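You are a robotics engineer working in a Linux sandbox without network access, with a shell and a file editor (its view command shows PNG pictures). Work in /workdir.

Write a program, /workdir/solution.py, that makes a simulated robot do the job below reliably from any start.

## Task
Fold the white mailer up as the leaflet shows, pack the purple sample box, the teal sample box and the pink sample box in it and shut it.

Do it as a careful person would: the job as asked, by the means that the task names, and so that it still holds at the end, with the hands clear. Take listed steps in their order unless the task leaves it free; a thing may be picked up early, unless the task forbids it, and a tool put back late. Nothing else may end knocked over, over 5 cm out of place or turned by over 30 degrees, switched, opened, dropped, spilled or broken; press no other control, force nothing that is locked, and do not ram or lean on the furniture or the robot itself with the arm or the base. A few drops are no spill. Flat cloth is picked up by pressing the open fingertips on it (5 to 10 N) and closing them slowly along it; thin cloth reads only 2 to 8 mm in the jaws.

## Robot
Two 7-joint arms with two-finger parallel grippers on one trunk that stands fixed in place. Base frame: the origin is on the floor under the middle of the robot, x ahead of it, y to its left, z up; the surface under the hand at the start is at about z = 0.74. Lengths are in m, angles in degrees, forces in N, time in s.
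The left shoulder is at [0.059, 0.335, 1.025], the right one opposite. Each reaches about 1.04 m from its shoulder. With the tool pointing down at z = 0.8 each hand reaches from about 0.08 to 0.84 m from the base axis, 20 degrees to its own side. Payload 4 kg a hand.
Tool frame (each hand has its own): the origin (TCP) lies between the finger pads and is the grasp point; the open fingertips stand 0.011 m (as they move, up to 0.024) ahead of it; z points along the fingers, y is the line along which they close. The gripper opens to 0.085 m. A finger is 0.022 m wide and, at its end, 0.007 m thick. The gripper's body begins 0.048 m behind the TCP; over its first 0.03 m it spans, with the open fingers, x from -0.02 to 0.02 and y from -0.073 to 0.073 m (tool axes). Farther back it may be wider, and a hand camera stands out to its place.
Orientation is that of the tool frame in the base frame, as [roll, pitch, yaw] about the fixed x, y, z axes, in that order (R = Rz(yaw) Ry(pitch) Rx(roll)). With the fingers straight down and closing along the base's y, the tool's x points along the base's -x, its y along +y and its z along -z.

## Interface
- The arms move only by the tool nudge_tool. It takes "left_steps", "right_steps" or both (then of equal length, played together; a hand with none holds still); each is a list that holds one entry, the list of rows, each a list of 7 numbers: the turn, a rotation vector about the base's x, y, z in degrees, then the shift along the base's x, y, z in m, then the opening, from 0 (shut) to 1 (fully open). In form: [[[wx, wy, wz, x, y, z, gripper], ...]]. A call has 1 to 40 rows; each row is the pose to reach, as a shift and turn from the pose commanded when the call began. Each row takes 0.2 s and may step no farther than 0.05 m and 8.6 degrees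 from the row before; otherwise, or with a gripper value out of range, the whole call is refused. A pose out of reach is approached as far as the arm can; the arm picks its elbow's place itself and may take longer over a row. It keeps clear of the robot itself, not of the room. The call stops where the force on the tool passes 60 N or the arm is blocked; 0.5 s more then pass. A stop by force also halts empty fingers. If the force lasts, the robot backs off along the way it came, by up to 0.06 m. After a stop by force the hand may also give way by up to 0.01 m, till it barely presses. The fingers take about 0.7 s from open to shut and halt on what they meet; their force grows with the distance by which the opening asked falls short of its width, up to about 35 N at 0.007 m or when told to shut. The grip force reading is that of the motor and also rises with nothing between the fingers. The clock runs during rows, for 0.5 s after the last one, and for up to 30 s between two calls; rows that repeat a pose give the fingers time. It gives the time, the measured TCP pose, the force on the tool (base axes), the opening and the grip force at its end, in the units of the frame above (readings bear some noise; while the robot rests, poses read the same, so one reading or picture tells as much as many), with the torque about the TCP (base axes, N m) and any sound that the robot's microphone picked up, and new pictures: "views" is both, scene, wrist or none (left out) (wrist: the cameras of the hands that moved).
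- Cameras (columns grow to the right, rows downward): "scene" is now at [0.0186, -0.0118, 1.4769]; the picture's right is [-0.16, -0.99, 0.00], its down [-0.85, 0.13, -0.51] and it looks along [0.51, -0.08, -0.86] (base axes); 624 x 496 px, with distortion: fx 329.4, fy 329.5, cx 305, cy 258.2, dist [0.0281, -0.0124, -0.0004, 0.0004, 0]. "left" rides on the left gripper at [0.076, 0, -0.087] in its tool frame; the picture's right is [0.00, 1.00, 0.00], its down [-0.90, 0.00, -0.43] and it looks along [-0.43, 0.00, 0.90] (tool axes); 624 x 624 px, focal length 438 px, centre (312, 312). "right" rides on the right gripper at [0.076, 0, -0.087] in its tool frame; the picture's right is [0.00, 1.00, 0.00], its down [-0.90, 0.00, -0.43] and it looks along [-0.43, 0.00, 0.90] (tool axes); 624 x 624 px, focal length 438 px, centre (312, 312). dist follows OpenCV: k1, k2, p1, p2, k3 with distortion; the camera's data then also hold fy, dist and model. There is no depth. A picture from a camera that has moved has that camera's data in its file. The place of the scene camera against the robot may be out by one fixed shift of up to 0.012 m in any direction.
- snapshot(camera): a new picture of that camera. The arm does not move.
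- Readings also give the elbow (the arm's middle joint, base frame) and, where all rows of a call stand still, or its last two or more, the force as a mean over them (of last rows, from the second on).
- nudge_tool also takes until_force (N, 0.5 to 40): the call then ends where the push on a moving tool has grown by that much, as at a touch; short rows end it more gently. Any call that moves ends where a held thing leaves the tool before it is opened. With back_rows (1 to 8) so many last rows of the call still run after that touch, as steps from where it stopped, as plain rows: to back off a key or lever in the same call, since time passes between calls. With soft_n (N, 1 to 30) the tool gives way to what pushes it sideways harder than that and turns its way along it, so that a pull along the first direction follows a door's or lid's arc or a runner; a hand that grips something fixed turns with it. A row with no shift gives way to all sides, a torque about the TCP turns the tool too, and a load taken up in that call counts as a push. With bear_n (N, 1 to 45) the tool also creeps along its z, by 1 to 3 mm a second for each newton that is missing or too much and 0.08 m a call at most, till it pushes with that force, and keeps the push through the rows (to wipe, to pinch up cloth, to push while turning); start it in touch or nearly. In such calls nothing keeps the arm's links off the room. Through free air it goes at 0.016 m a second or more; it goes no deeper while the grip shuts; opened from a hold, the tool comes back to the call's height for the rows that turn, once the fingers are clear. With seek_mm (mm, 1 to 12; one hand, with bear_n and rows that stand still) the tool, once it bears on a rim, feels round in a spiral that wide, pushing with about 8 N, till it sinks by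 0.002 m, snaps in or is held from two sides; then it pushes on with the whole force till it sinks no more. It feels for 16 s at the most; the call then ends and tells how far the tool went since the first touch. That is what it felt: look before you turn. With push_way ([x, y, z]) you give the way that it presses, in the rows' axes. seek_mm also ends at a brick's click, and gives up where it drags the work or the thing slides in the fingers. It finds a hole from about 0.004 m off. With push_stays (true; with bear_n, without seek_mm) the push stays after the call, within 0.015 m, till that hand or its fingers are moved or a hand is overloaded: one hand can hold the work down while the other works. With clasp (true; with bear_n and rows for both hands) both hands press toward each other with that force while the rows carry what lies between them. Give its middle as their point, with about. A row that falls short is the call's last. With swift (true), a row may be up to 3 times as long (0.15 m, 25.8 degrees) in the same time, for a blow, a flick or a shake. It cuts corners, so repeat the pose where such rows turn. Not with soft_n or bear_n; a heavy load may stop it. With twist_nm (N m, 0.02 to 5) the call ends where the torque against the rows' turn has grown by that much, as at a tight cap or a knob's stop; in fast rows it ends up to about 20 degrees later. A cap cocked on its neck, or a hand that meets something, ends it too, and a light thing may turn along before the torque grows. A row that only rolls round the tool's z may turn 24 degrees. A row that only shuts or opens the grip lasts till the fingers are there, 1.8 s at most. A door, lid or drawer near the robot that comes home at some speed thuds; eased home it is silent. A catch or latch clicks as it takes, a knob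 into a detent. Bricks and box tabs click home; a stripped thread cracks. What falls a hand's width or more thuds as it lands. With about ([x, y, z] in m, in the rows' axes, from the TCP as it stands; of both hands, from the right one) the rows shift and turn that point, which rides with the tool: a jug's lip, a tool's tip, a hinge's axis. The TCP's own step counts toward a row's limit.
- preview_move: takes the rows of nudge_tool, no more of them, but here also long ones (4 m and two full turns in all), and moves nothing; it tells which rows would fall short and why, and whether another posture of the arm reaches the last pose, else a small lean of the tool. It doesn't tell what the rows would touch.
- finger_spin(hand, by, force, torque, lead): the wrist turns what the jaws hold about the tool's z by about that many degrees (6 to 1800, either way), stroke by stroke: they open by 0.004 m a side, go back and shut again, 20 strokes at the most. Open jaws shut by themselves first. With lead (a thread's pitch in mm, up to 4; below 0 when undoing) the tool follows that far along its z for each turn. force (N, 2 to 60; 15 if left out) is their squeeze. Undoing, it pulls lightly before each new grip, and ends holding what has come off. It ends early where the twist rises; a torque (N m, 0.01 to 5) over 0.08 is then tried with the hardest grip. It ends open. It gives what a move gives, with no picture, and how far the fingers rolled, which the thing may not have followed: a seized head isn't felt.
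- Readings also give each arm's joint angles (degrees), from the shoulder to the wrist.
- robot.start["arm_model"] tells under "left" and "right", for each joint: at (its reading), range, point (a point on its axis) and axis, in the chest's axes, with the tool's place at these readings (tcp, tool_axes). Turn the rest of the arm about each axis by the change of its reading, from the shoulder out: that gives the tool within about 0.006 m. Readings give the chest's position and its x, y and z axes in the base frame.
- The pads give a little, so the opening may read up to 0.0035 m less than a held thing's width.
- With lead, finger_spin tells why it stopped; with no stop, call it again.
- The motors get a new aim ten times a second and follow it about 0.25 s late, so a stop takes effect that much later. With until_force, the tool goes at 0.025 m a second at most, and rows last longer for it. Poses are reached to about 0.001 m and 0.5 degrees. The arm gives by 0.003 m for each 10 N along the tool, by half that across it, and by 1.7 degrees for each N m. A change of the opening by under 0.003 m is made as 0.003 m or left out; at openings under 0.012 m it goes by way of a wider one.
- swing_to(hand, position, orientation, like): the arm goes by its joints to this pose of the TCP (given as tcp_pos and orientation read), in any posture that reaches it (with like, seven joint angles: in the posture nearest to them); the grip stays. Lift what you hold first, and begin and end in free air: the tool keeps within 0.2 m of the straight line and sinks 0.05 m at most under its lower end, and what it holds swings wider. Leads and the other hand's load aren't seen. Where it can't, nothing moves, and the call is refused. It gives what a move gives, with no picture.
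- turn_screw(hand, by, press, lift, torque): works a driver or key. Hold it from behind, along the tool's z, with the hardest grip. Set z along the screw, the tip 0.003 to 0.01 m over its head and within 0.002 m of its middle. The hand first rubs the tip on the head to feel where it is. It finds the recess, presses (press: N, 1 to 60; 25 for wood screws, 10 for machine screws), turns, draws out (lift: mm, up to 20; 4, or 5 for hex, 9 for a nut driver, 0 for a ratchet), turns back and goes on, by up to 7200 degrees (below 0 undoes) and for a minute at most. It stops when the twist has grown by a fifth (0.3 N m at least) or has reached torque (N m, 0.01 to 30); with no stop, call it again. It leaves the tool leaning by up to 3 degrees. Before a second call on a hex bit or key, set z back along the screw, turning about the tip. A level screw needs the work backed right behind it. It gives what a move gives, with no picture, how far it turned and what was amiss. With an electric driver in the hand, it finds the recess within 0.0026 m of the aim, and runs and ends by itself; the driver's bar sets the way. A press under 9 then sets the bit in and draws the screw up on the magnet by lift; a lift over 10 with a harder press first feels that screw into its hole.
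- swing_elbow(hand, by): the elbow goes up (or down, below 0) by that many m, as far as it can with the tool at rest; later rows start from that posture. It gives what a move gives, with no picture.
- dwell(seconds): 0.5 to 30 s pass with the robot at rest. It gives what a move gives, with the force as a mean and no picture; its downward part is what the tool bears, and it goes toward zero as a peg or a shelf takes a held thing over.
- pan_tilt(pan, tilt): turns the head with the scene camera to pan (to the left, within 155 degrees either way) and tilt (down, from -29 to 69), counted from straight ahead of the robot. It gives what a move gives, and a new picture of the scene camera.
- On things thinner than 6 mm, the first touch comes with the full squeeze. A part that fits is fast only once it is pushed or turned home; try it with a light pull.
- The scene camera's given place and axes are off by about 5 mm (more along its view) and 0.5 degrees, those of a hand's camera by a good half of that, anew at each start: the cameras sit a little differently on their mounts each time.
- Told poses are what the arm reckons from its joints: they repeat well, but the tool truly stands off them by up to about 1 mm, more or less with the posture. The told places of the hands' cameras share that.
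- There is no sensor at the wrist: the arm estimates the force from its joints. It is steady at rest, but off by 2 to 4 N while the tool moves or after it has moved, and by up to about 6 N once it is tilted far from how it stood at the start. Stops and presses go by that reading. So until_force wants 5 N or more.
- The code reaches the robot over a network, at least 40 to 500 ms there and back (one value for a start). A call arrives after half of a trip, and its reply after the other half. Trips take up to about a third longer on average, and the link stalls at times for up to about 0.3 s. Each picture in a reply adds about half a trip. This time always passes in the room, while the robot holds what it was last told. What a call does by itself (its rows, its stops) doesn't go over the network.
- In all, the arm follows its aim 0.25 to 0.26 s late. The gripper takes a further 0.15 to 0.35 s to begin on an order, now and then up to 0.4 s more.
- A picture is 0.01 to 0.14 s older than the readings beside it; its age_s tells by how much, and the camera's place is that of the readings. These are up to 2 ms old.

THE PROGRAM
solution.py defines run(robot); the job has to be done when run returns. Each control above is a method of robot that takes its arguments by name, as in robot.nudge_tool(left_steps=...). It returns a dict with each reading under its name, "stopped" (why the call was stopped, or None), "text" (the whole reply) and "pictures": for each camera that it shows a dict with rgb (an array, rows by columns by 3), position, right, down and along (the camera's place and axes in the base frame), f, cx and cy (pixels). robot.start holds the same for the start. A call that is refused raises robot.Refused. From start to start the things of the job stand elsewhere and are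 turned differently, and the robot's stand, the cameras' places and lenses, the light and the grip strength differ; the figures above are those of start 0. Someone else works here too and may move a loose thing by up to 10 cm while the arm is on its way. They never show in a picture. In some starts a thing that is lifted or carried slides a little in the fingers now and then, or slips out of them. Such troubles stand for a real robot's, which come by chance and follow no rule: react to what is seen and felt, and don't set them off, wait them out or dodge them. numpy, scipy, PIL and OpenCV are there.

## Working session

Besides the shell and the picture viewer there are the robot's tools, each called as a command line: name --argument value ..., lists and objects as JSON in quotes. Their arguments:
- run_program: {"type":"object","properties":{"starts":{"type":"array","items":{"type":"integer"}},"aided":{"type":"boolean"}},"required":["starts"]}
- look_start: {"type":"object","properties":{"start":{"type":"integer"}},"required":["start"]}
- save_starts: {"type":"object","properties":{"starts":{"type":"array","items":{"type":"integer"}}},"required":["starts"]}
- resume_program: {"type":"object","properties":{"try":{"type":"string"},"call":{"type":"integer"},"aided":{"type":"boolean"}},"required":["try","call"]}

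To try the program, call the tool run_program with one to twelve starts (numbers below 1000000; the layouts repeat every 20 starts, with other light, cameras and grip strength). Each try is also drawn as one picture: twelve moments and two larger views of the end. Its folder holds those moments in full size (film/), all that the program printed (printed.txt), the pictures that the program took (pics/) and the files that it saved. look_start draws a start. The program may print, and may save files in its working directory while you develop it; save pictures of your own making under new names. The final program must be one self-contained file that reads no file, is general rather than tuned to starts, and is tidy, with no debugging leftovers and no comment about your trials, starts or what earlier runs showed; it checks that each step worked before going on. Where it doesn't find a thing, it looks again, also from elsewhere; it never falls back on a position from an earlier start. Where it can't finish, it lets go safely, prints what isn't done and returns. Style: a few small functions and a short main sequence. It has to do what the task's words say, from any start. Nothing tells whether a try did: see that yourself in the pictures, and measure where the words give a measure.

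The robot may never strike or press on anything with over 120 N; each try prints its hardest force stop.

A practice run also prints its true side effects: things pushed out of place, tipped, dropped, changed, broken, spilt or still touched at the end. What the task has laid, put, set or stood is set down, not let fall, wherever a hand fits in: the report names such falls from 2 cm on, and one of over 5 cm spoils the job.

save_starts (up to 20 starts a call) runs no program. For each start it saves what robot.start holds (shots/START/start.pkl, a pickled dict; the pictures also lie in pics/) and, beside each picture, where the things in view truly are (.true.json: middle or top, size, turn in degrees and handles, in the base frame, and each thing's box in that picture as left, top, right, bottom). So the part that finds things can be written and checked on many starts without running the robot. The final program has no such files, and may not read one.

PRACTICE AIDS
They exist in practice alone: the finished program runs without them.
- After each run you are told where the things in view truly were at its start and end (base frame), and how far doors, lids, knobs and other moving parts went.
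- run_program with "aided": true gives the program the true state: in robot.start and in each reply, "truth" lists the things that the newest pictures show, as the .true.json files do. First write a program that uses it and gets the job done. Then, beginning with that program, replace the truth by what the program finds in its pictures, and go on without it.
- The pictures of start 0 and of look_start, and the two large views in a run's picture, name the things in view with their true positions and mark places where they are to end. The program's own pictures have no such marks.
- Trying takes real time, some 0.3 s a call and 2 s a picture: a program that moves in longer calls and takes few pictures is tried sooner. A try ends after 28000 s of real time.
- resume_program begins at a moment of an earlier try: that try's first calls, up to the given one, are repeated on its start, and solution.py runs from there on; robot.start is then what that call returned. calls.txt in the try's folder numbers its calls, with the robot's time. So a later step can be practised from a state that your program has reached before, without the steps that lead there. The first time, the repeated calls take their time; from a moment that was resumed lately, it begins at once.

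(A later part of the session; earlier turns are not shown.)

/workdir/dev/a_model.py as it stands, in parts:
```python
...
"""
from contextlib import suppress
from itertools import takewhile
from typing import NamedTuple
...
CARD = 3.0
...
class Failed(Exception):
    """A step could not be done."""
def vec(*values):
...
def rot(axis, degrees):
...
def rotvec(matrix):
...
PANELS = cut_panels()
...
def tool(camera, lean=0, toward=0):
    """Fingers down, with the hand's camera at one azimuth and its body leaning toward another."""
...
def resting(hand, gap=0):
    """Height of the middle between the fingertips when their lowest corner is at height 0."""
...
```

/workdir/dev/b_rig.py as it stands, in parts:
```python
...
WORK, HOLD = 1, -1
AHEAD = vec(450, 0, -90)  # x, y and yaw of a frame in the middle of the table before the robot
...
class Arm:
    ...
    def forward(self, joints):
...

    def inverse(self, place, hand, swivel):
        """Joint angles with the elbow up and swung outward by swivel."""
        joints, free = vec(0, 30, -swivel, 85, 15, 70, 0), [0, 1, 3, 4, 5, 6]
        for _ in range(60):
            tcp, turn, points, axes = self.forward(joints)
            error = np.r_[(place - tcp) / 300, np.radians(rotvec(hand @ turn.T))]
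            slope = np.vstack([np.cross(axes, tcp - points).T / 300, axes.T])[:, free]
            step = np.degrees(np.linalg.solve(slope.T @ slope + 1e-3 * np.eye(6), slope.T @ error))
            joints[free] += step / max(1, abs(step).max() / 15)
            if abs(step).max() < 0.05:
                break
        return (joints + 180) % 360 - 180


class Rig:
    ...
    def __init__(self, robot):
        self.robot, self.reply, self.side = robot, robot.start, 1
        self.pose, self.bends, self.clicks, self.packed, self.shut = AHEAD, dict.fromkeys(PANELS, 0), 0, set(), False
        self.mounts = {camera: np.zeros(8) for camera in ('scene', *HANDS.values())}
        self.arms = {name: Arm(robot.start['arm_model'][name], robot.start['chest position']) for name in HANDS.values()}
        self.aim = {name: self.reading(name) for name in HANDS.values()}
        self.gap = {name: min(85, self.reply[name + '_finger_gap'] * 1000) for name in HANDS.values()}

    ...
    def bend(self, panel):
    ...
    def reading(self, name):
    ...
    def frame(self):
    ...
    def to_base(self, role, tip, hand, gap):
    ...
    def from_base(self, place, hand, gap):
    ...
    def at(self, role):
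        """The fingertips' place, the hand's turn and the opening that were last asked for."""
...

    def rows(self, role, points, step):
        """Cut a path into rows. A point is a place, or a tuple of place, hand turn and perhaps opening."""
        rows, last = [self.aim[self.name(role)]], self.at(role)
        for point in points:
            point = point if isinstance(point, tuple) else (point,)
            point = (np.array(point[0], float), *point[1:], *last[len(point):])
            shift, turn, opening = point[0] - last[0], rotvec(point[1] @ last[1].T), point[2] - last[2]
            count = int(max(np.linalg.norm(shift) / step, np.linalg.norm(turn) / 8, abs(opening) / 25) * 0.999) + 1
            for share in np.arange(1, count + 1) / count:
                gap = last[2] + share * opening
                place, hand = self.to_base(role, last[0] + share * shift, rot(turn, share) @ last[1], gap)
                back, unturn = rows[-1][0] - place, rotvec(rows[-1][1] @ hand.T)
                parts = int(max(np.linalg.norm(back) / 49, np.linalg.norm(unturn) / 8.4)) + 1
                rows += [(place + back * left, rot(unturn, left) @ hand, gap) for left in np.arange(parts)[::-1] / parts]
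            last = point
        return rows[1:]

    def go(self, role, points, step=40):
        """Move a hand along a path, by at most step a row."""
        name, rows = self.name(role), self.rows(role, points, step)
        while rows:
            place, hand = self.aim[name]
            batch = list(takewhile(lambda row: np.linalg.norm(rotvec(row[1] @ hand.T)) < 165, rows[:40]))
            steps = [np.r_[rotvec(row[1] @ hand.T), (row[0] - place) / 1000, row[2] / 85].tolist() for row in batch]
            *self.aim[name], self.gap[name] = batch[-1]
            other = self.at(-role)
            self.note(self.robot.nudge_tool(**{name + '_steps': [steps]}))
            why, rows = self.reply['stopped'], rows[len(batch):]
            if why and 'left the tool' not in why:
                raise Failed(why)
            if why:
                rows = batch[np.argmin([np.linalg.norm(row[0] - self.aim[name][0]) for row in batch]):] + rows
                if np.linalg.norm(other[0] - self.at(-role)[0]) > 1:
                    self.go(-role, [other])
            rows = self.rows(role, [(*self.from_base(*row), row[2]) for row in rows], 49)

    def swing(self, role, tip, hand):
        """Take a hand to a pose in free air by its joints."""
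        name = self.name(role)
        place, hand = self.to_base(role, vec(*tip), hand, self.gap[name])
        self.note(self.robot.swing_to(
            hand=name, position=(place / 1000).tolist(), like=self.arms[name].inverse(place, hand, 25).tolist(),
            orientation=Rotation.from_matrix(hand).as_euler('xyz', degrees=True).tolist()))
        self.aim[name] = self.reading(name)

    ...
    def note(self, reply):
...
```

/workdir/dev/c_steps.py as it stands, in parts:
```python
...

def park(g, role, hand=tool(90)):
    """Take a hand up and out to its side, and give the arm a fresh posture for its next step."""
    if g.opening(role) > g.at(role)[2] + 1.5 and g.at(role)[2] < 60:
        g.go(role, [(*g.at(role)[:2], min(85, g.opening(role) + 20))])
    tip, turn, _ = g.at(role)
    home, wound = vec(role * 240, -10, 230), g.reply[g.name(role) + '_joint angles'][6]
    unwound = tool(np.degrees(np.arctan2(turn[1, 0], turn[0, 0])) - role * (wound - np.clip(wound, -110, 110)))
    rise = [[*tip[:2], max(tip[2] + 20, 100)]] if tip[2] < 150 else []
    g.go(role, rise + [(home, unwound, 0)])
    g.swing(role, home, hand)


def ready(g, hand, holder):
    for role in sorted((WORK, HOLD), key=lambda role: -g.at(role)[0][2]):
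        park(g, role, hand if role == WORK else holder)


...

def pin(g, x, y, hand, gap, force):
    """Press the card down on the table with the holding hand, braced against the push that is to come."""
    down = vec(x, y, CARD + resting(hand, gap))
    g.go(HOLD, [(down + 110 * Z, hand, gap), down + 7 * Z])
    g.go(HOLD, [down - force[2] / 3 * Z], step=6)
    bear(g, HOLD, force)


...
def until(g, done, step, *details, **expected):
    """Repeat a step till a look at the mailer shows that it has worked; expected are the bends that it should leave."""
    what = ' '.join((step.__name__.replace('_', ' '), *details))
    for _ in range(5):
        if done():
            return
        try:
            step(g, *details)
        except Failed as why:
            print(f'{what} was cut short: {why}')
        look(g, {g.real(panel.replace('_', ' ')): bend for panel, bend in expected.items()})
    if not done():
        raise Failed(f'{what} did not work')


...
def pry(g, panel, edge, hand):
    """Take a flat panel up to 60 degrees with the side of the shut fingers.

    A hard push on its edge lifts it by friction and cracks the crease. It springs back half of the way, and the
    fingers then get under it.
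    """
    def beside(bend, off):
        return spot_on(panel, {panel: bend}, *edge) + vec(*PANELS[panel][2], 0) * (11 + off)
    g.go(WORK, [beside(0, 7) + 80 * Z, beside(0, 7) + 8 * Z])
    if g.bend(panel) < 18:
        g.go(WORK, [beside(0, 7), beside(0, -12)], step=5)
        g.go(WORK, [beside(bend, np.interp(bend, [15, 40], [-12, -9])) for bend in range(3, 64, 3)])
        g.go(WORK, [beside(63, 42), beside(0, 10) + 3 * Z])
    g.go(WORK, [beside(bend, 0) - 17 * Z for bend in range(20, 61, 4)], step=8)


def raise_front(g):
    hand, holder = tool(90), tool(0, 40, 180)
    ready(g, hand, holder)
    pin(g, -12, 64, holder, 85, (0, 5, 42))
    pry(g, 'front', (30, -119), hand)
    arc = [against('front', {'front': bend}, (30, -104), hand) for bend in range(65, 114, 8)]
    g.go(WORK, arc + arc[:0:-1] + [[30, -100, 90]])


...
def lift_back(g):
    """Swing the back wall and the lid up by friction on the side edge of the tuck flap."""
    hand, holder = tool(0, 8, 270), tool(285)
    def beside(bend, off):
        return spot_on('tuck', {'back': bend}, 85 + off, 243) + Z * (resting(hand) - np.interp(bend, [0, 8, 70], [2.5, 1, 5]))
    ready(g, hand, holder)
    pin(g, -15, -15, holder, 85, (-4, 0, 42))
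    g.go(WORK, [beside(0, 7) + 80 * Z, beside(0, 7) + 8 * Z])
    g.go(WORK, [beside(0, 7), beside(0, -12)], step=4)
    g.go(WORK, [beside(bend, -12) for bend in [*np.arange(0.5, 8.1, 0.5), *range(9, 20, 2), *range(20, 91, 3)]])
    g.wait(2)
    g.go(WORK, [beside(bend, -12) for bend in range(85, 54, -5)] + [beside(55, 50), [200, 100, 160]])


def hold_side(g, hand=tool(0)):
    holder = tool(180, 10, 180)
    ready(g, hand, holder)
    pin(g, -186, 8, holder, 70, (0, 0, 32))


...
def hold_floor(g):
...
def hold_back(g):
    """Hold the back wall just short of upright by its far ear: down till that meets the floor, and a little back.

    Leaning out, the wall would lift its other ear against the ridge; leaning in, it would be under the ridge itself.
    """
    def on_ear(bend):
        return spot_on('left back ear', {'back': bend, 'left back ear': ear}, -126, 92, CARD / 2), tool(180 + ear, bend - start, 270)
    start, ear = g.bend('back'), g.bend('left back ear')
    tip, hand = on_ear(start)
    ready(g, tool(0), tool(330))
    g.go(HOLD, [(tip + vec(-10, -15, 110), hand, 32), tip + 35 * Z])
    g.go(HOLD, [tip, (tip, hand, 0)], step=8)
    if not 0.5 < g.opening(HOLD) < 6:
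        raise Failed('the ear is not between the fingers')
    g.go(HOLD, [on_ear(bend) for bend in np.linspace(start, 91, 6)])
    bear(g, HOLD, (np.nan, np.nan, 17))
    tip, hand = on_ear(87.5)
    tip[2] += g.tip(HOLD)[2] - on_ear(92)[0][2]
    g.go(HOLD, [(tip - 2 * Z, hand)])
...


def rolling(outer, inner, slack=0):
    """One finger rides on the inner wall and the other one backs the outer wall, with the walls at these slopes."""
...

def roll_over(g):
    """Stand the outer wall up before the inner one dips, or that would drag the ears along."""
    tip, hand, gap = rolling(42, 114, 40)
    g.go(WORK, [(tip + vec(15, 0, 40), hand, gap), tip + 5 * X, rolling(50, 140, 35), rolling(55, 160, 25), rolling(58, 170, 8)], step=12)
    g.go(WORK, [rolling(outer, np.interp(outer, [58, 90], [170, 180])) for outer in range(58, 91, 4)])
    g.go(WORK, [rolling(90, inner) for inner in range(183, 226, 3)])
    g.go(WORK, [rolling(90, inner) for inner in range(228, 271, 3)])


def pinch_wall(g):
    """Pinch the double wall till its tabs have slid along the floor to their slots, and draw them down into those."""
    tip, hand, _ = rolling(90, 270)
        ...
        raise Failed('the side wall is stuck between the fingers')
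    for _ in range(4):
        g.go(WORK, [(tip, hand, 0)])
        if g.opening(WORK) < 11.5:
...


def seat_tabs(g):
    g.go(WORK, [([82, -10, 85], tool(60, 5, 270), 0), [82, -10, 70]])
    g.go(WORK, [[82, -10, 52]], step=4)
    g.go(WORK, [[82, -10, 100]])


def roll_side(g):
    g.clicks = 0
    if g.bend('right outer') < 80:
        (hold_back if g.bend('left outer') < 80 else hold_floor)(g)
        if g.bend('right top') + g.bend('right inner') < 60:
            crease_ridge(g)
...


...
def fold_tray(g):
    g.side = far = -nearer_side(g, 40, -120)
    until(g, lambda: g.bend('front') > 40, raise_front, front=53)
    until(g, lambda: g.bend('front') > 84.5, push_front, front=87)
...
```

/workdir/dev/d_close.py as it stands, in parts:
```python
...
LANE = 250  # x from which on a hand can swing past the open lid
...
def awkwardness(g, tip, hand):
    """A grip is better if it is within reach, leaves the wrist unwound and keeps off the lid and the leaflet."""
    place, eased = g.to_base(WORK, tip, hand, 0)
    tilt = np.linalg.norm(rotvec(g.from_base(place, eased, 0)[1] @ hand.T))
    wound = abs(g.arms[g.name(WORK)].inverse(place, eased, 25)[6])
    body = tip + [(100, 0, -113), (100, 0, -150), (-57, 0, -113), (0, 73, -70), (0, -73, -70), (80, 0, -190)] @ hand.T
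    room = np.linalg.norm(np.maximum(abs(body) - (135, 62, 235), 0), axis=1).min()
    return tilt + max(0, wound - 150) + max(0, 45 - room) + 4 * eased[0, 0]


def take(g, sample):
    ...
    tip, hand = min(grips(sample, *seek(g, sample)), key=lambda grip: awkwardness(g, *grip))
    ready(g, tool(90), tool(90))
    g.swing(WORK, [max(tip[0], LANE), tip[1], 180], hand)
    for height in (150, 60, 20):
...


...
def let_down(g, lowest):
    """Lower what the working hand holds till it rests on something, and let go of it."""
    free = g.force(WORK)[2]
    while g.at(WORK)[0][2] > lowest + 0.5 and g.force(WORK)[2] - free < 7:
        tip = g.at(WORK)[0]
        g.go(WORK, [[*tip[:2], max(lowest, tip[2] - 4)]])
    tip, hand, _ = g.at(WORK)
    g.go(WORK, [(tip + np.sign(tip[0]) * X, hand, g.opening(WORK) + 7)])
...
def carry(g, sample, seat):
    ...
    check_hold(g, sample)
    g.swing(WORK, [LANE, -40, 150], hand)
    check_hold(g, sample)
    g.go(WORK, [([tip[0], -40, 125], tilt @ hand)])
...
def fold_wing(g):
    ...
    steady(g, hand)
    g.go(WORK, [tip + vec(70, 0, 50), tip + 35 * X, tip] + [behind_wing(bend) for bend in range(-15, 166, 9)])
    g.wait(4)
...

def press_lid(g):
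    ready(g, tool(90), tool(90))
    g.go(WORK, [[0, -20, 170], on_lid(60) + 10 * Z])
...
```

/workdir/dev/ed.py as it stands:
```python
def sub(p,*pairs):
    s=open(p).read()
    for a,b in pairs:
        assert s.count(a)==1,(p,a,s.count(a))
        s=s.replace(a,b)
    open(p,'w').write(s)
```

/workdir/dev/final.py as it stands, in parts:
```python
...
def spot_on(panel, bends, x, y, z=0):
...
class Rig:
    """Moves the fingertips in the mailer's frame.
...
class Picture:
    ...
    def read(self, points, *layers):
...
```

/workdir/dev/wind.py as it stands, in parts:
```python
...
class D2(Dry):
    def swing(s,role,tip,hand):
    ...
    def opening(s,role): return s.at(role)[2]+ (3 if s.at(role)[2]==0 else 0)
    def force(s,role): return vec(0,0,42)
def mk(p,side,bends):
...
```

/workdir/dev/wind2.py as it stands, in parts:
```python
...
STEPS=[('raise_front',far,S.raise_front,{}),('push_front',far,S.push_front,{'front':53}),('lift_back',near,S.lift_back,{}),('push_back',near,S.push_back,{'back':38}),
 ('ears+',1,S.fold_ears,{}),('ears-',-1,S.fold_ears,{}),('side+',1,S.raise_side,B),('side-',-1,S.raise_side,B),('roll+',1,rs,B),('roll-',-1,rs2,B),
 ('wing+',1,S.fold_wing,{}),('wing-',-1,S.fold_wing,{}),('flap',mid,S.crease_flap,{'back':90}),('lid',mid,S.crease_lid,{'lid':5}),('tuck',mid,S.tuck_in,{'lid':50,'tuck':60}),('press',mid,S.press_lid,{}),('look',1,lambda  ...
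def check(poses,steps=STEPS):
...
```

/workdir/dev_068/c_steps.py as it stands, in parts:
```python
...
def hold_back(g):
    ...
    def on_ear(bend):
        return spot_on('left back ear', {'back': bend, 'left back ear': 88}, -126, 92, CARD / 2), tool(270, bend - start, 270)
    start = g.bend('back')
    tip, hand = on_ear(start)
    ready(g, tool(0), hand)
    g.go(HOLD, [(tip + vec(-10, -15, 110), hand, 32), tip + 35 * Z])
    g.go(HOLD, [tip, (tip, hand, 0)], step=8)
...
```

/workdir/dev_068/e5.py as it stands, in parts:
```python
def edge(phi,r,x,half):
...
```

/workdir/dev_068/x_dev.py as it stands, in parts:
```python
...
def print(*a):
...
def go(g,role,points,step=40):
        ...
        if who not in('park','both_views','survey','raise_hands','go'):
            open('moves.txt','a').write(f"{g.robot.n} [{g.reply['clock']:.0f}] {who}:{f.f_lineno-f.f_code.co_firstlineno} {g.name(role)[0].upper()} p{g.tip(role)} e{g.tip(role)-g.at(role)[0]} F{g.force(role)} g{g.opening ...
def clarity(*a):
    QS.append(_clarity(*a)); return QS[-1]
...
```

```bash
cd /workdir; mkdir -p dev_078; cp dev/*.py dev_078/; python3 - <<'EOF'
exec(open('dev/ed.py').read())
sub('dev/a_model.py',("from contextlib import suppress\n","import re\nfrom contextlib import suppress\n"))
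sub('dev/b_rig.py',
("""        self.pose, self.bends, self.clicks, self.packed, self.shut = AHEAD, dict.fromkeys(PANELS, 0), 0, set(), False
""","""        self.pose, self.bends, self.packed = AHEAD, dict.fromkeys(PANELS, 0), set()
        self.clicks, self.seated, self.shut = 0, False, False
"""),
("""    def rows(self, role, points, step):""",
"""    def winding(self, role, tip, hand):
        \"\"\"The angle that the arm's last joint would have at this pose.\"\"\"
        return self.arms[self.name(role)].inverse(*self.to_base(role, tip, hand, 0))[6]

    def rows(self, role, points, step):"""),
("""    def inverse(self, place, hand, swivel):
        \"\"\"Joint angles with the elbow up and swung outward by swivel.\"\"\"
        joints, free = vec(0, 30, -swivel, 85, 15, 70, 0)""","""    def inverse(self, place, hand):
        \"\"\"Joint angles with the elbow up and a little outward.\"\"\"
        joints, free = vec(0, 30, -25, 85, 15, 70, 0)"""),
("like=self.arms[name].inverse(place, hand, 25).tolist()","like=self.arms[name].inverse(place, hand).tolist()"),
("""        \"\"\"Move a hand along a path, by at most step a row.\"\"\"
        name, rows = self.name(role), self.rows(role, points, step)
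        while rows:
""","""        \"\"\"Move a hand along a path, by at most step a row, and go on where a call ends early for a harmless reason.\"\"\"
        name, rows = self.name(role), self.rows(role, points, step)
        for _ in range(10):
"""),
("""            why, rows = self.reply['stopped'], rows[len(batch):]
            if why and 'left the tool' not in why:
                raise Failed(why)
            if why:
                rows = batch[np.argmin([np.linalg.norm(row[0] - self.aim[name][0]) for row in batch]):] + rows
                if np.linalg.norm(other[0] - self.at(-role)[0]) > 1:
                    self.go(-role, [other])
            rows = self.rows(role, [(*self.from_base(*row), row[2]) for row in rows], 49)
""","""            why, short = self.reply['stopped'], re.search(r'as far as the arm can: row (\\d+)', self.reply['text'])
            done = int(short[1]) if short else len(batch)
            if short:
                self.aim[name], self.gap[name] = self.reading(name), batch[done - 1][2]
            if why and 'left the tool' not in why:
                raise Failed(why)
            if why:
                done = np.argmin([np.linalg.norm(row[0] - self.aim[name][0]) for row in batch])
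                if np.linalg.norm(other[0] - self.at(-role)[0]) > 1:
                    self.go(-role, [other])
            rows = self.rows(role, [(*self.from_base(*row), row[2]) for row in rows[done:]], 49)
            if not rows:
                return
        raise Failed('the arm cannot get there')
"""))
sub('dev/c_steps.py',
("""def park(g, role, hand=tool(90)):""","""HOMES = {role: vec(role * 240, -10, 230) for role in (WORK, HOLD)}


def park(g, role, hand=tool(90)):"""),
("""    home, wound = vec(role * 240, -10, 230), g.reply[g.name(role) + '_joint angles'][6]
""","""    wound = g.reply[g.name(role) + '_joint angles'][6]
"""),
("""    g.go(role, rise + [(home, unwound, 0)])
    g.swing(role, home, hand)
""","""    g.go(role, rise + [(HOMES[role], unwound, 0)])
    g.swing(role, HOMES[role], hand)
"""),
("""def ready(g, hand, holder):
    for role in sorted((WORK, HOLD), key=lambda role: -g.at(role)[0][2]):
        park(g, role, hand if role == WORK else holder)
""","""def ready(g, hand=tool(90), holder=tool(90), spot=None):
    \"\"\"Park both hands. The holding hand is rolled so that its wrist has no need to wind on its way to a spot.\"\"\"
    if spot is not None:
        wound = min((g.winding(HOLD, spot, holder) + 160) % 360 - 160, 160)
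        holder = holder @ rot(Z, wound - g.winding(HOLD, HOMES[HOLD], holder))
    for role in sorted((WORK, HOLD), key=lambda role: -g.at(role)[0][2]):
        park(g, role, hand if role == WORK else holder)
"""),
("""def pin(g, x, y, hand, gap, force):
    \"\"\"Press the card down on the table with the holding hand, braced against the push that is to come.\"\"\"
    down = vec(x, y, CARD + resting(hand, gap))
    g.go(HOLD, [(down + 110 * Z, hand, gap), down + 7 * Z])
""","""def pin(g, hand, holder, x, y, gap, force):
    \"\"\"Press the card down on the table with the holding hand, braced against the push that is to come.\"\"\"
    down = vec(x, y, CARD + resting(holder, gap))
    ready(g, hand, holder, down)
    g.go(HOLD, [(down + 110 * Z, holder, gap), down + 7 * Z])
"""),
("""        except Failed as why:
            print(f'{what} was cut short""","""        except (Failed, g.robot.Refused) as why:
            print(f'{what} was cut short"""),
("""def raise_front(g):
    hand, holder = tool(90), tool(0, 40, 180)
    ready(g, hand, holder)
    pin(g, -12, 64, holder, 85, (0, 5, 42))
""","""def room(g):
    \"\"\"How far ahead of the robot the fingers would have to come down to get at the front edge.\"\"\"
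    turn, origin = g.frame()
    return (origin + turn @ (30, -137, 0))[0]


def make_room(g):
    \"\"\"Slide the blank away from the robot, whose own base is in the way of the fingers.\"\"\"
    shift = (200 - room(g)) * X
    pin(g, tool(90), tool(180, 10, 180), 0, 30, 70, (0, 0, 12))
    g.go(HOLD, [g.at(HOLD)[0] + shift @ g.frame()[0]], step=5)
    g.pose = g.pose + shift


def raise_front(g):
    hand = tool(90)
    pin(g, hand, tool(0, 40, 180), -12, 64, 85, (0, 5, 42))
"""),
("""    hand, holder = tool(0, 8, 270), tool(285)
""","""    hand = tool(0, 8, 270)
"""),
("""    ready(g, hand, holder)
    pin(g, -15, -15, holder, 85, (-4, 0, 42))
""","""    pin(g, hand, tool(285), -15, -15, 85, (-4, 0, 42))
"""),
("""    holder = tool(180, 10, 180)
    ready(g, hand, holder)
    pin(g, -186, 8, holder, 70, (0, 0, 32))
""","""    pin(g, hand, tool(180, 10, 180), -186, 8, 70, (0, 0, 32))
"""),
("""    holder = tool(180, 10, 180)
    ready(g, tool(0), holder)
    pin(g, -45, -10, holder, 0, (-6, 0, 42))
""","""    pin(g, tool(0), tool(180, 10, 180), -45, -10, 0, (-6, 0, 42))
"""),
("    ready(g, tool(0), tool(330))\n","    ready(g, tool(0), hand, tip)\n"),
("""    for _ in range(4):
        g.go(WORK, [(tip, hand, 0)])""","""    for _ in range(9):
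        g.go(WORK, [(tip, hand, 0)])"""),
("""    g.go(WORK, [[82, -10, 52]], step=4)
""","""    g.go(WORK, [[82, -10, 52]], step=4)
    g.seated = g.tip(WORK)[2] > 60
"""),
("""def seat_tabs(g):
""","""def seat_tabs(g):
    \"\"\"Press on the ridge; the fingers sink past it if the tray has shifted.\"\"\"
"""),
("""    g.clicks = 0
    if g.bend('right outer') < 80:
        (hold_back""","""    if g.bend('right outer') < 80:
        g.clicks = 0
        (hold_back"""),
("""        roll_over(g)
    else:
        hold_floor(g)
        tip, hand, _ = rolling(90, 270)
        g.go(WORK, [(tip + 70 * Z, hand, 55), tip + 12 * Z])
    pinch_wall(g)
    seat_tabs(g)
""","""        roll_over(g)
    else:
        hold_floor(g)
        tip, hand, _ = rolling(90, 270)
        g.go(WORK, [(tip + 70 * Z, hand, 55), tip + 12 * Z])
    pinch_wall(g)
    seat_tabs(g)
"""),
("""    until(g, lambda: g.bend('front') > 40, raise_front""","""    until(g, lambda: room(g) > 183, make_room)
    until(g, lambda: g.bend('front') > 40, raise_front"""),
("""        g.clicks = 0
        until(g, lambda: g.clicks and g.bend('right outer') > 84, roll_side, right_outer=90, right_top=93, right_inner=86,
              front=89,""","""        g.clicks, g.seated = 0, False
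        until(g, lambda: g.clicks and g.seated and g.bend('right outer') > 84, roll_side,
              right_outer=90, right_top=93, right_inner=86, front=89,"""),
)
sub('dev/d_close.py',
("""    place, eased = g.to_base(WORK, tip, hand, 0)
    tilt = np.linalg.norm(rotvec(g.from_base(place, eased, 0)[1] @ hand.T))
    wound = abs(g.arms[g.name(WORK)].inverse(place, eased, 25)[6])
""","""    place, eased = g.to_base(WORK, tip, hand, 0)
    tilt = np.linalg.norm(rotvec(g.from_base(place, eased, 0)[1] @ hand.T))
    wound = abs(g.winding(WORK, tip, hand))
"""),
("    room = np.linalg.norm(np.maximum","    clear = np.linalg.norm(np.maximum"),
("max(0, 45 - room)","max(0, 45 - clear)"),
("""    ready(g, tool(90), tool(90))
    g.swing(WORK, [max""","""    ready(g)
    g.swing(WORK, [max"""),
("""    free = g.force(WORK)[2]
    while g.at(WORK)[0][2] > lowest + 0.5 and g.force(WORK)[2] - free < 7:
        tip = g.at(WORK)[0]
        g.go(WORK, [[*tip[:2], max(lowest, tip[2] - 4)]])
""","""    free, (x, y, top) = g.force(WORK)[2], g.at(WORK)[0]
    for z in np.linspace(top, lowest, int(abs(top - lowest) / 4.1) + 2)[1:]:
        if g.force(WORK)[2] - free < 7:
            g.go(WORK, [[x, y, z]])
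"""),
("""    ready(g, hand, holder)
    g.go(HOLD, [([-110""","""    ready(g, hand, holder, vec(-93, -20, 60))
    g.go(HOLD, [([-110"""),
("""def press_lid(g):
    ready(g, tool(90), tool(90))""","""def press_lid(g):
    ready(g)"""),
("            ready(g, tool(90), tool(90))","            ready(g)"),
)
sub('dev/x_dev.py',
("""F{g.force(role)} g{g.opening(role):.0f}\\n")""","""F{g.force(role)} g{g.opening(role):.0f} j3 {g.reply[g.name(role)+'_joint angles'][2]:.0f} j7 {g.reply[g.name(role)+'_joint angles'][6]:.0f}\\n")"""))
EOF
sed -i 's/arm.inverse(\*seg\[i\]\[.row.\]\[:2\],sw)/arm.inverse(*seg[i]["row"][:2])/' dev/wind.py; dev/mk; cat dev/dg; dev/py <<'EOF'
from wind2 import *
check(POSES)
EOF
```

```text
#!/usr/bin/env python3
# digest of runs: retries, slides, warnings
import sys,re,glob,numpy as np
for pat in sys.argv[1:]:
  for r in sorted(glob.glob('/workdir/runs/'+pat+'*')):
    last=None; prev=None; o=[]; qmin=1
    for l in open(r+'/log.txt'):
        if l.startswith('##'):
            tag,n=l.split()[1:3]; m=re.search(r'\[([^\]]*)\]',l); p=np.array(m.group(1).split(),float)
            q=re.search(r' q([-\d./]*)',l).group(1); rest=l[m.end():].split('|')[0].strip()
            d=np.linalg.norm(p[:2]-last[:2]) if last is not None else 0; t=abs(p[2]-last[2]) if last is not None else 0
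            if tag!='survey' and q: qmin=min(qmin,float(q.split('/')[-1]))
            if prev and prev[0]==tag: o.append(f'RETRY {tag}@{prev[1]} (was {prev[2]})')
            if d>7 or t>4: o.append(f'slide {tag}@{n} {d:.0f}mm {t:.0f}d')
            if tag!='survey' and '/' in q: o.append(f'look {tag}@{n} q{q}')
            last=p; prev=(tag,n,rest)
        elif l.startswith('   !'):
            if 'LEFT; RESET' in l and l.count('|')==0: continue
            if 'click' in l and 'heard' in l and '|' not in l: o.append('click@'+l.split()[1]); continue
            o.append(re.sub(r'\(1 is at the shoulder\)|nudge_tool|out of reach, : |row \d+ \(row \d+: ','',l.strip())[:110])
        elif not l.startswith(' '): o.append(l.strip()[:90])
    print(r[14:],f'qmin{qmin:.2f}','; '.join(o))
raise_front 3H(149:129..164) 5H(152:130..167) 9H(159:139..175) 12H(160:141..187) 15H(150:132..165) 16H(160:140..193) 17H(160:138..176) 18H(160:141..184)
push_front 
lift_back 0W(-149:-172..-149) 1W(-177:-182..-170) 4W(-162:-176..-160) 6W(-163:-175..-161) 7W(-147:-165..-147) 8W(-151:-169..-151) 10W(-164:-175..-162) 11W(-166:-168..-154) 13W(-172:-177..-165)
push_back 1W(-164:-164..-19) 13W(-160:-160..-39)
ears+ 1H(120:109..189) 4H(108:99..208) 6H(137:121..197) 8H(150:130..210) 10H(138:121..196) 11H(160:160..198) 13W(-160:-160..-160)
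ears- 0H(152:138..222) 1W(-164:-164..-164) 7H(160:159..210) 9H(160:160..236) 13H(155:147..195) 18H(160:160..235)
side+ 0W(-137:-198..-137) 1H(154:151..170) 4H(152:148..174) 6H(160:159..180) 7W(-139:-186..-139) 8H(160:160..184) 9W(-125:-188..-125) 10H(160:159..180) 11H(160:160..189) 12H(-158:-171..-132) 13W(-160:-199..-160) 16W(-114:-167..-114) 16H(160:160..223) 17H(-151:-160..-129) 18W(-126:-185..-126) 18H(-155:-170..-125)
side- 0H(149:139..185) 1W(-164:-216..-164) 4W(-149:-217..-149) 6W(-151:-206..-151) 7H(160:160..188) 8W(-141:-200..-141) 9H(160:160..206) 10W(-152:-206..-152) 11W(-157:-178..-157) 12W(-96:-162..-96) 13H(160:160..178) 16W(-102:-169..-102) 16H(160:160..210) 18H(160:160..206)
roll+ 0W(-137:-187..-76) 0H(155:117..163) 5W(-110:-152..383) 7W(-139:-185..-66) 9W(-125:-176..-12) 13W(-160:-189..-105) 13H(160:160..177) 14H(160:136..167) 18W(-126:-191..-18)
roll- 0H(149:139..185) 1W(-164:-233..-120) 4W(-149:-192..-103) 6W(-151:-189..-98) 7H(160:160..188) 8W(-141:-195..-76) 9H(160:160..206) 10W(-152:-188..-99) 11W(-157:-173..-86) 13H(160:160..178) 16W(-102:-168..27) 16H(160:160..210) 17W(-100:-164..69) 18H(160:160..206)
wing+ 0W(-90:-209..-90) 3W(-79:-191..-79) 4W(-65:-185..-53) 5W(-81:-192..-81) 6W(-59:-202..-43) 7W(-104:-197..-104) 8W(-62:-199..-53) 9W(-87:-200..-87) 10W(-65:-175..-50) 11H(160:160..200) 13W(-133:-201..-133) 14W(-106:-180..-106) 15W(-93:-170..-93) 16W(-81:-196..-81) 17W(-90:-184..-90) 18W(-89:-199..-89) 19W(-98:-167..-98)
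wing- 0W(-70:-179..-64) 1W(-135:-210..-135) 2W(-104:-173..-104) 3W(-87:-178..-87) 4W(-108:-207..-108) 5W(-86:-176..-86) 6W(-117:-202..-117) 7W(-60:-202..-55) 8W(-104:-201..-104) 9W(-66:-200..-66) 10W(-118:-202..-118) 11W(-136:-186..-136) 12W(-66:-202..-66) 13H(-81:-243..-81) 15W(-73:-194..-73) 16W(-70:-201..-70) 17W(-71:-198..-71) 18W(-63:-203..-63) 19W(-82:-167..-82)
flap 11H(160:160..200) 13H(-81:-243..-81)
lid 11H(160:160..200) 13H(-81:-243..-81)
tuck 11H(160:160..200) 13H(-81:-243..-81)
press 
look 1H(-153:-175..-146) 4H(-120:-162..-114) 6H(-127:-160..-122) 10H(-128:-161..-123) 13W(-145:-167..-139)
```

```bash
cd /workdir; cat > dev/t1.py <<'EOF'

def run(robot):
    g=Rig(robot); g.side=1
    g.aim={n:g.reading(n) for n in g.aim}; g.gap={'left':0,'right':0}
    def J(t): print('J',t,g.reply['left_joint angles'],g.reply['left_elbow'])
    J('after the swing')
    def like(tip,hand): return g.arms['left'].inverse(*g.to_base(HOLD,tip,hand,0))
    print('like',like(HOMES[HOLD],tool(270)))
    for az in (330,285,275,272,270,268,265,255):
        g.swing(HOLD,HOMES[HOLD],tool(90)); g.swing(HOLD,HOMES[HOLD],tool(az)); J(f'{az} {like(HOMES[HOLD],tool(az))[6]:.0f}')
        if az in(330,285,265):
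            g.go(HOLD,[([-96,10,156],tool(260),32),[-92,25,100]]); J('   over the ear')
            g.go(HOLD,[[-96,10,156],(HOMES[HOLD],tool(330),0)])
EOF
dev/res 078_start47 roll_side1 290; dev/mk dev/t1.py
```

```text
roll_side1 290
```

resume_program --try "078_start47" --call 294

```text
start 47: the program ran to its end; ended at 994 s after 22 calls; force stops 0; side effects: none; picture: runs/081_start47/film.png
truly, at the start (base frame, m): white mailer middle [0.333, 0.095, 0.741], turned -98.0 degrees; purple sample box middle [0.532, 0.258, 0.748], turned -173.0 degrees; white mailer inside top [0.337, 0.095, 0.743], turned -98.0 degrees; teal sample box middle [0.523, 0.412, 0.748], turned -178.0 degrees; pink sample box middle [0.436, -0.136, 0.748], turned 8.0 degrees; white mailer right lid wing middle [0.491, -0.029, 0.741], turned to 0.0 degrees (shut 90.0, open 0.0); white mailer right back ear middle [0.402, -0.026, 0.741], turned to 0.0 degrees (shut 90.0, open 0.0); pinch roller middle [0.58, 0.58, 0.751], turned -90.0 degrees; roller bush middle [0.5, 0.62, 0.745], turned -90.0 degrees; white mailer lid middle [0.505, 0.07, 0.741], turned to -0.0 degrees (shut 90.0, open 0.0); white mailer right outer wall middle [0.315, -0.023, 0.741], turned to -0.0 degrees (shut 90.0, open 0.0); white mailer right wall top middle [0.31, -0.058, 0.741], turned to 0.0 degrees (shut 90.0, open 0.0); white mailer back wall middle [0.42, 0.082, 0.741], turned to -0.0 degrees (shut 90.0, open 0.0); post cap middle [0.655, 0.565, 0.748], turned 90.0 degrees; drive roller middle [0.58, 0.665, 0.751], turned -90.0 degrees; white mailer right inner wall middle [0.305, -0.092, 0.741], turned to 0.0 degrees (shut 90.0, open 0.0)
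truly, at the end (base frame, m): white mailer middle [0.346, 0.093, 0.741], turned -91.0 degrees; purple sample box middle [0.532, 0.258, 0.748], turned -173.0 degrees; white mailer inside top [0.35, 0.093, 0.743], turned -91.0 degrees; teal sample box middle [0.523, 0.412, 0.748], turned -178.0 degrees; pink sample box middle [0.436, -0.136, 0.748], turned 8.0 degrees; white mailer right lid wing middle [0.427, -0.009, 0.857], turned to 0.1 degrees (shut 90.0, open 0.0); white mailer left lid wing middle [0.431, 0.191, 0.857], turned to 0.1 degrees (shut 90.0, open 0.0); white mailer right wall top middle [0.343, -0.035, 0.794], turned to 52.4 degrees (shut 90.0, open 0.0); white mailer right inner wall middle [0.343, -0.006, 0.81], turned to 52.7 degrees (shut 90.0, open 0.0); white mailer left inner wall middle [0.35, 0.282, 0.742], turned to 0.3 degrees (shut 90.0, open 0.0); white mailer right outer wall middle [0.343, -0.016, 0.766], turned to 50.5 degrees (shut 90.0, open 0.0); white mailer left wall top middle [0.349, 0.247, 0.742], turned to -0.4 degrees (shut 90.0, open 0.0); white mailer right back ear middle [0.383, 0.003, 0.777], turned to 81.8 degrees (shut 90.0, open 0.0); white mailer tuck flap middle [0.446, 0.091, 0.937], turned to 1.0 degrees (shut 90.0, open 0.0); white mailer right front ear middle [0.311, 0.008, 0.773], turned to 88.8 degrees (shut 90.0, open 0.0); white mailer left back ear middle [0.387, 0.181, 0.777], turned to 80.2 degrees (shut 90.0, open 0.0)
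truly, parts that move: white mailer right lid wing turns from 90 (shut) to 0 (open) degrees: 0 at the start, 0 to 0.1 on the way, 0.1 at the end; white mailer right back ear turns from 90 (shut) to 0 (open) degrees: 0 at the start, -1.3 to 141.1 on the way, 81.8 at the end; white mailer lid turns from 90 (shut) to 0 (open) degrees: -0 at the start, -0 to 11.5 on the way, 0.7 at the end; white mailer right outer wall turns from 90 (shut) to 0 (open) degrees: -0 at the start, -0.1 to 90.7 on the way, 50.5 at the end; white mailer right wall top turns from 90 (shut) to 0 (open) degrees: 0 at the start, -0.5 to 97.9 on the way, 52.4 at the end; white mailer back wall turns from 90 (shut) to 0 (open) degrees: -0 at the start, -0 to 92.4 on the way, 76.6 at the end; white mailer right inner wall turns from 90 (shut) to 0 (open) degrees: 0 at the start, 0 to 97.3 on the way, 52.7 at the end; white mailer left inner wall turns from 90 (shut) to 0 (open) degrees: 0 at the start, 0 to 0.5 on the way, 0.3 at the end
J after the swing [-115.5, -42.2, -66.5, 115.6, -38.3, 85.3, -119.5] [0.175, 0.0669, 1.333]
like [ -26.1    0.7  -25.   116.2    0.3   63.2 -177.9]
J 330 122 [-33.6, 0.9, -32.4, 116.0, 0.3, 63.2, 122.1] [0.0589, 0.3369, 1.446]
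J    over the ear [-6.4, 26.8, -41.4, 119.9, 26.3, 42.5, 139.5] [0.244, 0.3581, 1.4022]
J 285 167 [-27.1, 0.5, -26.1, 116.4, 0.3, 62.9, 167.0] [0.0582, 0.336, 1.446]
J    over the ear [-0.8, 24.6, -33.1, 119.8, 20.2, 41.0, 145.8] [0.232, 0.339, 1.4091]
J 275 177 [-55.2, 2.1, -54.9, 115.6, 1.9, 63.1, 175.4] [0.0591, 0.3429, 1.445]
J 272 -180 [-104.6, -17.9, -82.8, 115.5, -19.3, 67.9, -151.2] [0.0841, 0.1959, 1.4228]
J 270 -178 [-115.6, -42.5, -66.3, 115.7, -38.4, 85.5, -119.2] [0.176, 0.066, 1.3308]
J 268 -176 [-28.8, 0.6, -27.6, 116.2, 0.4, 63.2, -175.6] [0.059, 0.3359, 1.446]
J 265 -173 [-22.1, 0.7, -20.9, 116.2, 0.2, 63.3, -172.6] [0.06, 0.336, 1.446]
J    over the ear [66.7, 28.9, 57.5, 122.0, -33.4, 46.9, -157.4] [0.1501, 0.142, 1.3908]
J 255 -163 [-7.4, 0.1, -6.3, 116.7, 0.1, 63.3, -162.7] [0.0591, 0.3352, 1.446]
```

```bash
cd /workdir; cp dev_078/c_steps.py dev/c_steps.py; python3 - <<'EOF'
exec(open('dev/ed.py').read())
sub('dev/b_rig.py',
("""    def winding(self, role, tip, hand):
        \"\"\"The angle that the arm's last joint would have at this pose.\"\"\"
        return self.arms[self.name(role)].inverse(*self.to_base(role, tip, hand, 0))[6]

""",""),
("""        \"\"\"Take a hand to a pose in free air by its joints.\"\"\"
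        name = self.name(role)
        place, hand = self.to_base(role, vec(*tip), hand, self.gap[name])
        self.note(self.robot.swing_to(
            hand=name, position=(place / 1000).tolist(), like=self.arms[name].inverse(place, hand).tolist(),
            orientation=Rotation.from_matrix(hand).as_euler('xyz', degrees=True).tolist()))
""","""        \"\"\"Take a hand to a pose in free air by its joints, rolled a little if the last of them would be at its end.\"\"\"
        name = self.name(role)
        place, hand = self.to_base(role, vec(*tip), hand, self.gap[name])
        joints = self.arms[name].inverse(place, hand)
        if abs(joints[6]) > 168:
            joints[6] = np.clip(joints[6], -168, 168)
            hand = self.arms[name].forward(joints)[1]
        self.note(self.robot.swing_to(
            hand=name, position=(place / 1000).tolist(), like=joints.tolist(),
            orientation=Rotation.from_matrix(hand).as_euler('xyz', degrees=True).tolist()))
"""))
sub('dev/c_steps.py',
("""def ready(g, hand, holder):
""","""def ready(g, hand=tool(90), holder=tool(90)):
"""),
("""        except Failed as why:
            print(f'{what} was cut short""","""        except (Failed, g.robot.Refused) as why:
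            print(f'{what} was cut short"""),
("""    g.go(WORK, [beside(0, 7) + 80 * Z, beside(0, 7) + 8 * Z])
    if g.bend""","""    g.go(WORK, [(beside(0, 7) + 80 * Z, hand), beside(0, 7) + 8 * Z])
    if g.bend"""),
("""def raise_front(g):
""","""def room(g):
    \"\"\"How far ahead of the robot the fingers have to come down to get at the front edge.\"\"\"
    turn, origin = g.frame()
    return (origin + turn @ (30, -137, 0))[0]


def make_room(g):
    \"\"\"Slide the blank away from the robot, whose own base is in the way of the fingers.\"\"\"
    shift = (200 - room(g)) * X
    ready(g)
    pin(g, 0, 30, tool(90), 85, (0, 0, 12))
    g.go(HOLD, [g.at(HOLD)[0] + shift @ g.frame()[0]], step=5)
    g.pose = g.pose + shift


def raise_front(g):
"""),
("""    hand, holder = tool(0, 8, 270), tool(285)
""","""    hand = tool(0, 8, 270)
"""),
("""    ready(g, hand, holder)
    pin(g, -15, -15, holder, 85, (-4, 0, 42))
    g.go(WORK, [beside(0, 7) + 80 * Z, beside(0, 7) + 8 * Z])
""","""    ready(g, hand, tool(330))
    pin(g, -15, -15, tool(285), 85, (-4, 0, 42))
    g.go(WORK, [(beside(0, 7) + 80 * Z, hand), beside(0, 7) + 8 * Z])
"""),
("""        return spot_on('left back ear', {'back': bend, 'left back ear': 88}, -126, 92, CARD / 2), tool(270, bend - start, 270)
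    start = g.bend('back')
    tip, hand = on_ear(start)
    ready(g, tool(0), hand)
""","""        return (spot_on('left back ear', {'back': bend, 'left back ear': ear}, -126, 92, CARD / 2),
                tool(180 + ear, bend - start, 270))
    start, ear = g.bend('back'), g.bend('left back ear')
    tip, hand = on_ear(start)
    ready(g, tool(0), tool(330))
"""),
("""    for _ in range(4):
        g.go(WORK, [(tip, hand, 0)])""","""    for _ in range(9):
        g.go(WORK, [(tip, hand, 0)])"""),
("""    g.go(WORK, [[82, -10, 52]], step=4)
""","""    g.go(WORK, [[82, -10, 52]], step=4)
    g.seated = g.tip(WORK)[2] > 60
"""),
("""def seat_tabs(g):
""","""def seat_tabs(g):
    \"\"\"Press on the ridge; the fingers sink past it if the tray has shifted.\"\"\"
"""),
("""    g.clicks = 0
    if g.bend('right outer') < 80:
        (hold_back""","""    if g.bend('right outer') < 80:
        g.clicks = 0
        (hold_back"""),
("""    until(g, lambda: g.bend('front') > 40, raise_front""","""    until(g, lambda: room(g) > 183, make_room)
    until(g, lambda: g.bend('front') > 40, raise_front"""),
("""        g.clicks = 0
        until(g, lambda: g.clicks and g.bend('right outer') > 84, roll_side, right_outer=90, right_top=93, right_inner=86,
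              front=89,""","""        g.clicks, g.seated = 0, False
        until(g, lambda: g.clicks and g.seated and g.bend('right outer') > 84, roll_side,
              right_outer=90, right_top=93, right_inner=86, front=89,"""),
)
sub('dev/d_close.py',
("abs(g.winding(WORK, tip, hand))","abs(g.arms[g.name(WORK)].inverse(place, eased)[6])"),
("    ready(g, hand, holder, vec(-93, -20, 60))\n","    ready(g, hand, holder)\n"),
("    g.go(WORK, [tip + vec(70, 0, 50), tip + 35 * X","    g.go(WORK, [(tip + vec(70, 0, 50), hand), tip + 35 * X"),
)
EOF
echo 'STATE=""' > dev/state.py; dev/mk; dev/py <<'EOF'
from wind2 import *
def j7(g,tip,hand): return g.arms[g.name(1)].inverse(*g.to_base(1,vec(*tip),hand,0))[6]
for s,p in POSES.items():
    o=[]
    for side in (1,-1):
        g=mk(p,side,{})
        o.append([round(j7(g,t,h)) for t,h in (([250,-40,150],tool(270,15,270)),([250,-40,150],tool(270,-4,270)),([250,-40,150],tool(225,15,270)),([250,-40,150],tool(225,-4,270)),([39,10,20],tool(270,15,270)),([-39,10,20],tool(270,15,270)),([22,-34,20],tool(270,-4,270)),([100,-30,200],tool(235)))])
    print(s,*o)
EOF
```

```text
0 [82, 130, 37, 85, 48, 57, 86, 67] [-171, 178, 144, 133, 89, 89, 135, 123]
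1 [-143, -167, 172, 148, 81, 79, 144, 141] [62, 104, 17, 59, 54, 62, 82, 53]
2 [173, 174, 128, 129, 131, 125, 149, 125] [120, 141, 75, 96, 92, 95, 117, 90]
3 [153, 161, 108, 116, 71, 76, 115, 101] [145, 156, 100, 111, 87, 89, 122, 101]
4 [-159, -176, 156, 139, 85, 85, 138, 130] [72, 119, 27, 74, 51, 59, 84, 61]
5 [147, 158, 102, 113, 71, 76, 114, 98] [149, 159, 104, 114, 91, 92, 124, 104]
6 [-146, -172, 169, 143, 64, 69, 133, 132] [75, 117, 30, 72, 57, 64, 88, 62]
7 [93, 130, 48, 85, 64, 70, 97, 73] [-150, -176, 165, 139, 56, 64, 124, 123]
8 [-154, -177, 161, 138, 62, 69, 127, 124] [86, 127, 41, 82, 58, 65, 92, 69]
9 [112, 143, 67, 98, 59, 66, 99, 81] [-176, 173, 139, 128, 58, 67, 116, 110]
10 [-157, -174, 158, 141, 96, 92, 143, 134] [74, 116, 29, 71, 57, 64, 88, 62]
11 [-150, -166, 165, 149, 125, 111, 157, 145] [82, 112, 37, 67, 78, 85, 98, 65]
12 [146, 157, 101, 112, 110, 109, 133, 107] [175, 171, 130, 126, 55, 64, 112, 105]
13 [70, 108, 25, 63, 62, 69, 88, 58] [-153, -168, 162, 147, 122, 109, 154, 143]
14 [110, 136, 65, 91, 83, 87, 111, 84] [-180, 176, 135, 131, 111, 106, 142, 124]
15 [139, 153, 94, 108, 96, 97, 124, 101] [167, 166, 122, 121, 68, 74, 117, 105]
16 [136, 154, 91, 109, 64, 71, 108, 92] [160, 165, 115, 120, 56, 65, 109, 99]
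17 [134, 151, 89, 106, 81, 84, 116, 95] [171, 168, 126, 123, 62, 69, 114, 105]
18 [111, 142, 66, 97, 61, 68, 100, 80] [-174, 176, 141, 131, 52, 62, 114, 110]
19 [133, 150, 88, 105, 99, 100, 124, 98] [163, 166, 118, 121, 100, 99, 132, 113]Traceback (most recent call last):
  File "<stdin>", line 25, in <module>
  File "<string>", line 4, in sub
AssertionError: ('dev/c_steps.py', "        return spot_on('left back ear', {'back': bend, 'left back ear': 88}, -126, 92, CARD / 2), tool(270, bend - start, 270)\n    start = g.bend('back')\n    tip, hand = on_ear(start)\n    ready(g, tool(0), hand)\n", 0)
```

```bash
cd /workdir; python3 - <<'EOF'
exec(open('dev/ed.py').read())
sub('dev/c_steps.py',
("""def ready(g, hand, holder):
""","""def ready(g, hand=tool(90), holder=tool(90)):
"""),
("""        except Failed as why:
            print(f'{what} was cut short""","""        except (Failed, g.robot.Refused) as why:
            print(f'{what} was cut short"""),
("""    g.go(WORK, [beside(0, 7) + 80 * Z, beside(0, 7) + 8 * Z])
    if g.bend""","""    g.go(WORK, [(beside(0, 7) + 80 * Z, hand), beside(0, 7) + 8 * Z])
    if g.bend"""),
("""def raise_front(g):
""","""def room(g):
    \"\"\"How far ahead of the robot the fingers have to come down to get at the front edge.\"\"\"
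    turn, origin = g.frame()
    return (origin + turn @ (30, -137, 0))[0]


def make_room(g):
    \"\"\"Slide the blank away from the robot, whose own base is in the way of the fingers.\"\"\"
    shift = (200 - room(g)) * X
    ready(g)
    pin(g, 0, 30, tool(90), 85, (0, 0, 12))
    g.go(HOLD, [g.at(HOLD)[0] + shift @ g.frame()[0]], step=5)
    g.pose = g.pose + shift


def raise_front(g):
"""),
("""    hand, holder = tool(0, 8, 270), tool(285)
""","""    hand = tool(0, 8, 270)
"""),
("""    ready(g, hand, holder)
    pin(g, -15, -15, holder, 85, (-4, 0, 42))
    g.go(WORK, [beside(0, 7) + 80 * Z, beside(0, 7) + 8 * Z])
""","""    ready(g, hand, tool(330))
    pin(g, -15, -15, tool(285), 85, (-4, 0, 42))
    g.go(WORK, [(beside(0, 7) + 80 * Z, hand), beside(0, 7) + 8 * Z])
"""),
("""        return spot_on('left back ear', {'back': bend, 'left back ear': ear}, -126, 92, CARD / 2), tool(180 + ear, bend - start, 270)
""","""        return (spot_on('left back ear', {'back': bend, 'left back ear': ear}, -126, 92, CARD / 2),
                tool(180 + ear, bend - start, 270))
"""),
("""    for _ in range(4):
        g.go(WORK, [(tip, hand, 0)])""","""    for _ in range(9):
        g.go(WORK, [(tip, hand, 0)])"""),
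("""    g.go(WORK, [[82, -10, 52]], step=4)
""","""    g.go(WORK, [[82, -10, 52]], step=4)
    g.seated = g.tip(WORK)[2] > 60
"""),
("""def seat_tabs(g):
""","""def seat_tabs(g):
    \"\"\"Press on the ridge; the fingers sink past it if the tray has shifted.\"\"\"
"""),
("""    g.clicks = 0
    if g.bend('right outer') < 80:
        (hold_back""","""    if g.bend('right outer') < 80:
        g.clicks = 0
        (hold_back"""),
("""    until(g, lambda: g.bend('front') > 40, raise_front""","""    until(g, lambda: room(g) > 183, make_room)
    until(g, lambda: g.bend('front') > 40, raise_front"""),
("""        g.clicks = 0
        until(g, lambda: g.clicks and g.bend('right outer') > 84, roll_side, right_outer=90, right_top=93, right_inner=86,
              front=89,""","""        g.clicks, g.seated = 0, False
        until(g, lambda: g.clicks and g.seated and g.bend('right outer') > 84, roll_side,
              right_outer=90, right_top=93, right_inner=86, front=89,"""),
)
sub('dev/d_close.py',
("abs(g.winding(WORK, tip, hand))","abs(g.arms[g.name(WORK)].inverse(place, eased)[6])"),
("    ready(g, hand, holder, vec(-93, -20, 60))\n","    ready(g, hand, holder)\n"),
("    g.go(WORK, [tip + vec(70, 0, 50), tip + 35 * X","    g.go(WORK, [(tip + vec(70, 0, 50), hand), tip + 35 * X"),
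("    g.swing(WORK, [LANE, -40, 150], hand)\n","    g.swing(WORK, [LANE, -40, 150], tool(210))\n"),
)
EOF
dev/mk; grep -n "def pin" -A8 dev/c_steps.py; grep -n "def swing" -A14 dev/b_rig.py; dev/py <<'EOF'
from wind2 import *
def j7(g,tip,hand): return g.arms[g.name(1)].inverse(*g.to_base(1,vec(*tip),hand,0))[6]
print([[round(j7(mk(p,side,{}),[250,-40,150],tool(210))) for side in (1,-1)] for s,p in POSES.items()])
check(POSES,[x for x in STEPS if x[0] in('lift_back','roll+')])
EOF
```

```text
30:def pin(g, x, y, hand, gap, force):
31-    """Press the card down on the table with the holding hand, braced against the push that is to come."""
32-    down = vec(x, y, CARD + resting(hand, gap))
33-    g.go(HOLD, [(down + 110 * Z, hand, gap), down + 7 * Z])
34-    g.go(HOLD, [down - force[2] / 3 * Z], step=6)
35-    bear(g, HOLD, force)
36-
37-
38-def raise_hands(g):
--
327:def pinch_wall(g):
328-    """Pinch the double wall till its tabs have slid along the floor to their slots, and draw them down into those."""
329-    tip, hand, _ = rolling(90, 270)
330-    if g.opening(WORK) > 58:
331-        raise Failed('the side wall is stuck between the fingers')
332-    for _ in range(9):
333-        g.go(WORK, [(tip, hand, 0)])
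334-        if g.opening(WORK) < 11.5:
335-            for depth in (12, 17, 21, 24):
154:    def swing(self, role, tip, hand):
155-        """Take a hand to a pose in free air by its joints, rolled a little if the last of them would be at its end."""
156-        name = self.name(role)
157-        place, hand = self.to_base(role, vec(*tip), hand, self.gap[name])
158-        joints = self.arms[name].inverse(place, hand)
159-        if abs(joints[6]) > 168:
160-            joints[6] = np.clip(joints[6], -168, 168)
161-            hand = self.arms[name].forward(joints)[1]
162-        self.note(self.robot.swing_to(
163-            hand=name, position=(place / 1000).tolist(), like=joints.tolist(),
164-            orientation=Rotation.from_matrix(hand).as_euler('xyz', degrees=True).tolist()))
165-        self.aim[name] = self.reading(name)
166-
167-    def wait(self, seconds):
168-        self.note(self.robot.dwell(seconds=seconds))
[[63, 119], [136, 36], [114, 79], [100, 95], [126, 51], [97, 98], [131, 50], [64, 127], [126, 61], [80, 115], [128, 49], [136, 47], [96, 112], [41, 134], [73, 116], [92, 107], [92, 106], [89, 109], [79, 118], [88, 106]]
lift_back 0W(-149:-172..-149) 1W(-177:-182..-170) 4W(-162:-176..-160) 6W(-163:-175..-161) 7W(-147:-165..-147) 8W(-151:-169..-151) 10W(-164:-175..-162) 11W(-166:-168..-154) 13W(-172:-177..-165)
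roll+ 0W(-137:-187..-76) 0H(120:117..160) 5W(-110:-152..383) 7W(-139:-185..-66) 9W(-125:-176..-12) 13W(-160:-189..-105) 13H(134:134..178) 14H(118:118..162) 18W(-126:-191..-18)
```

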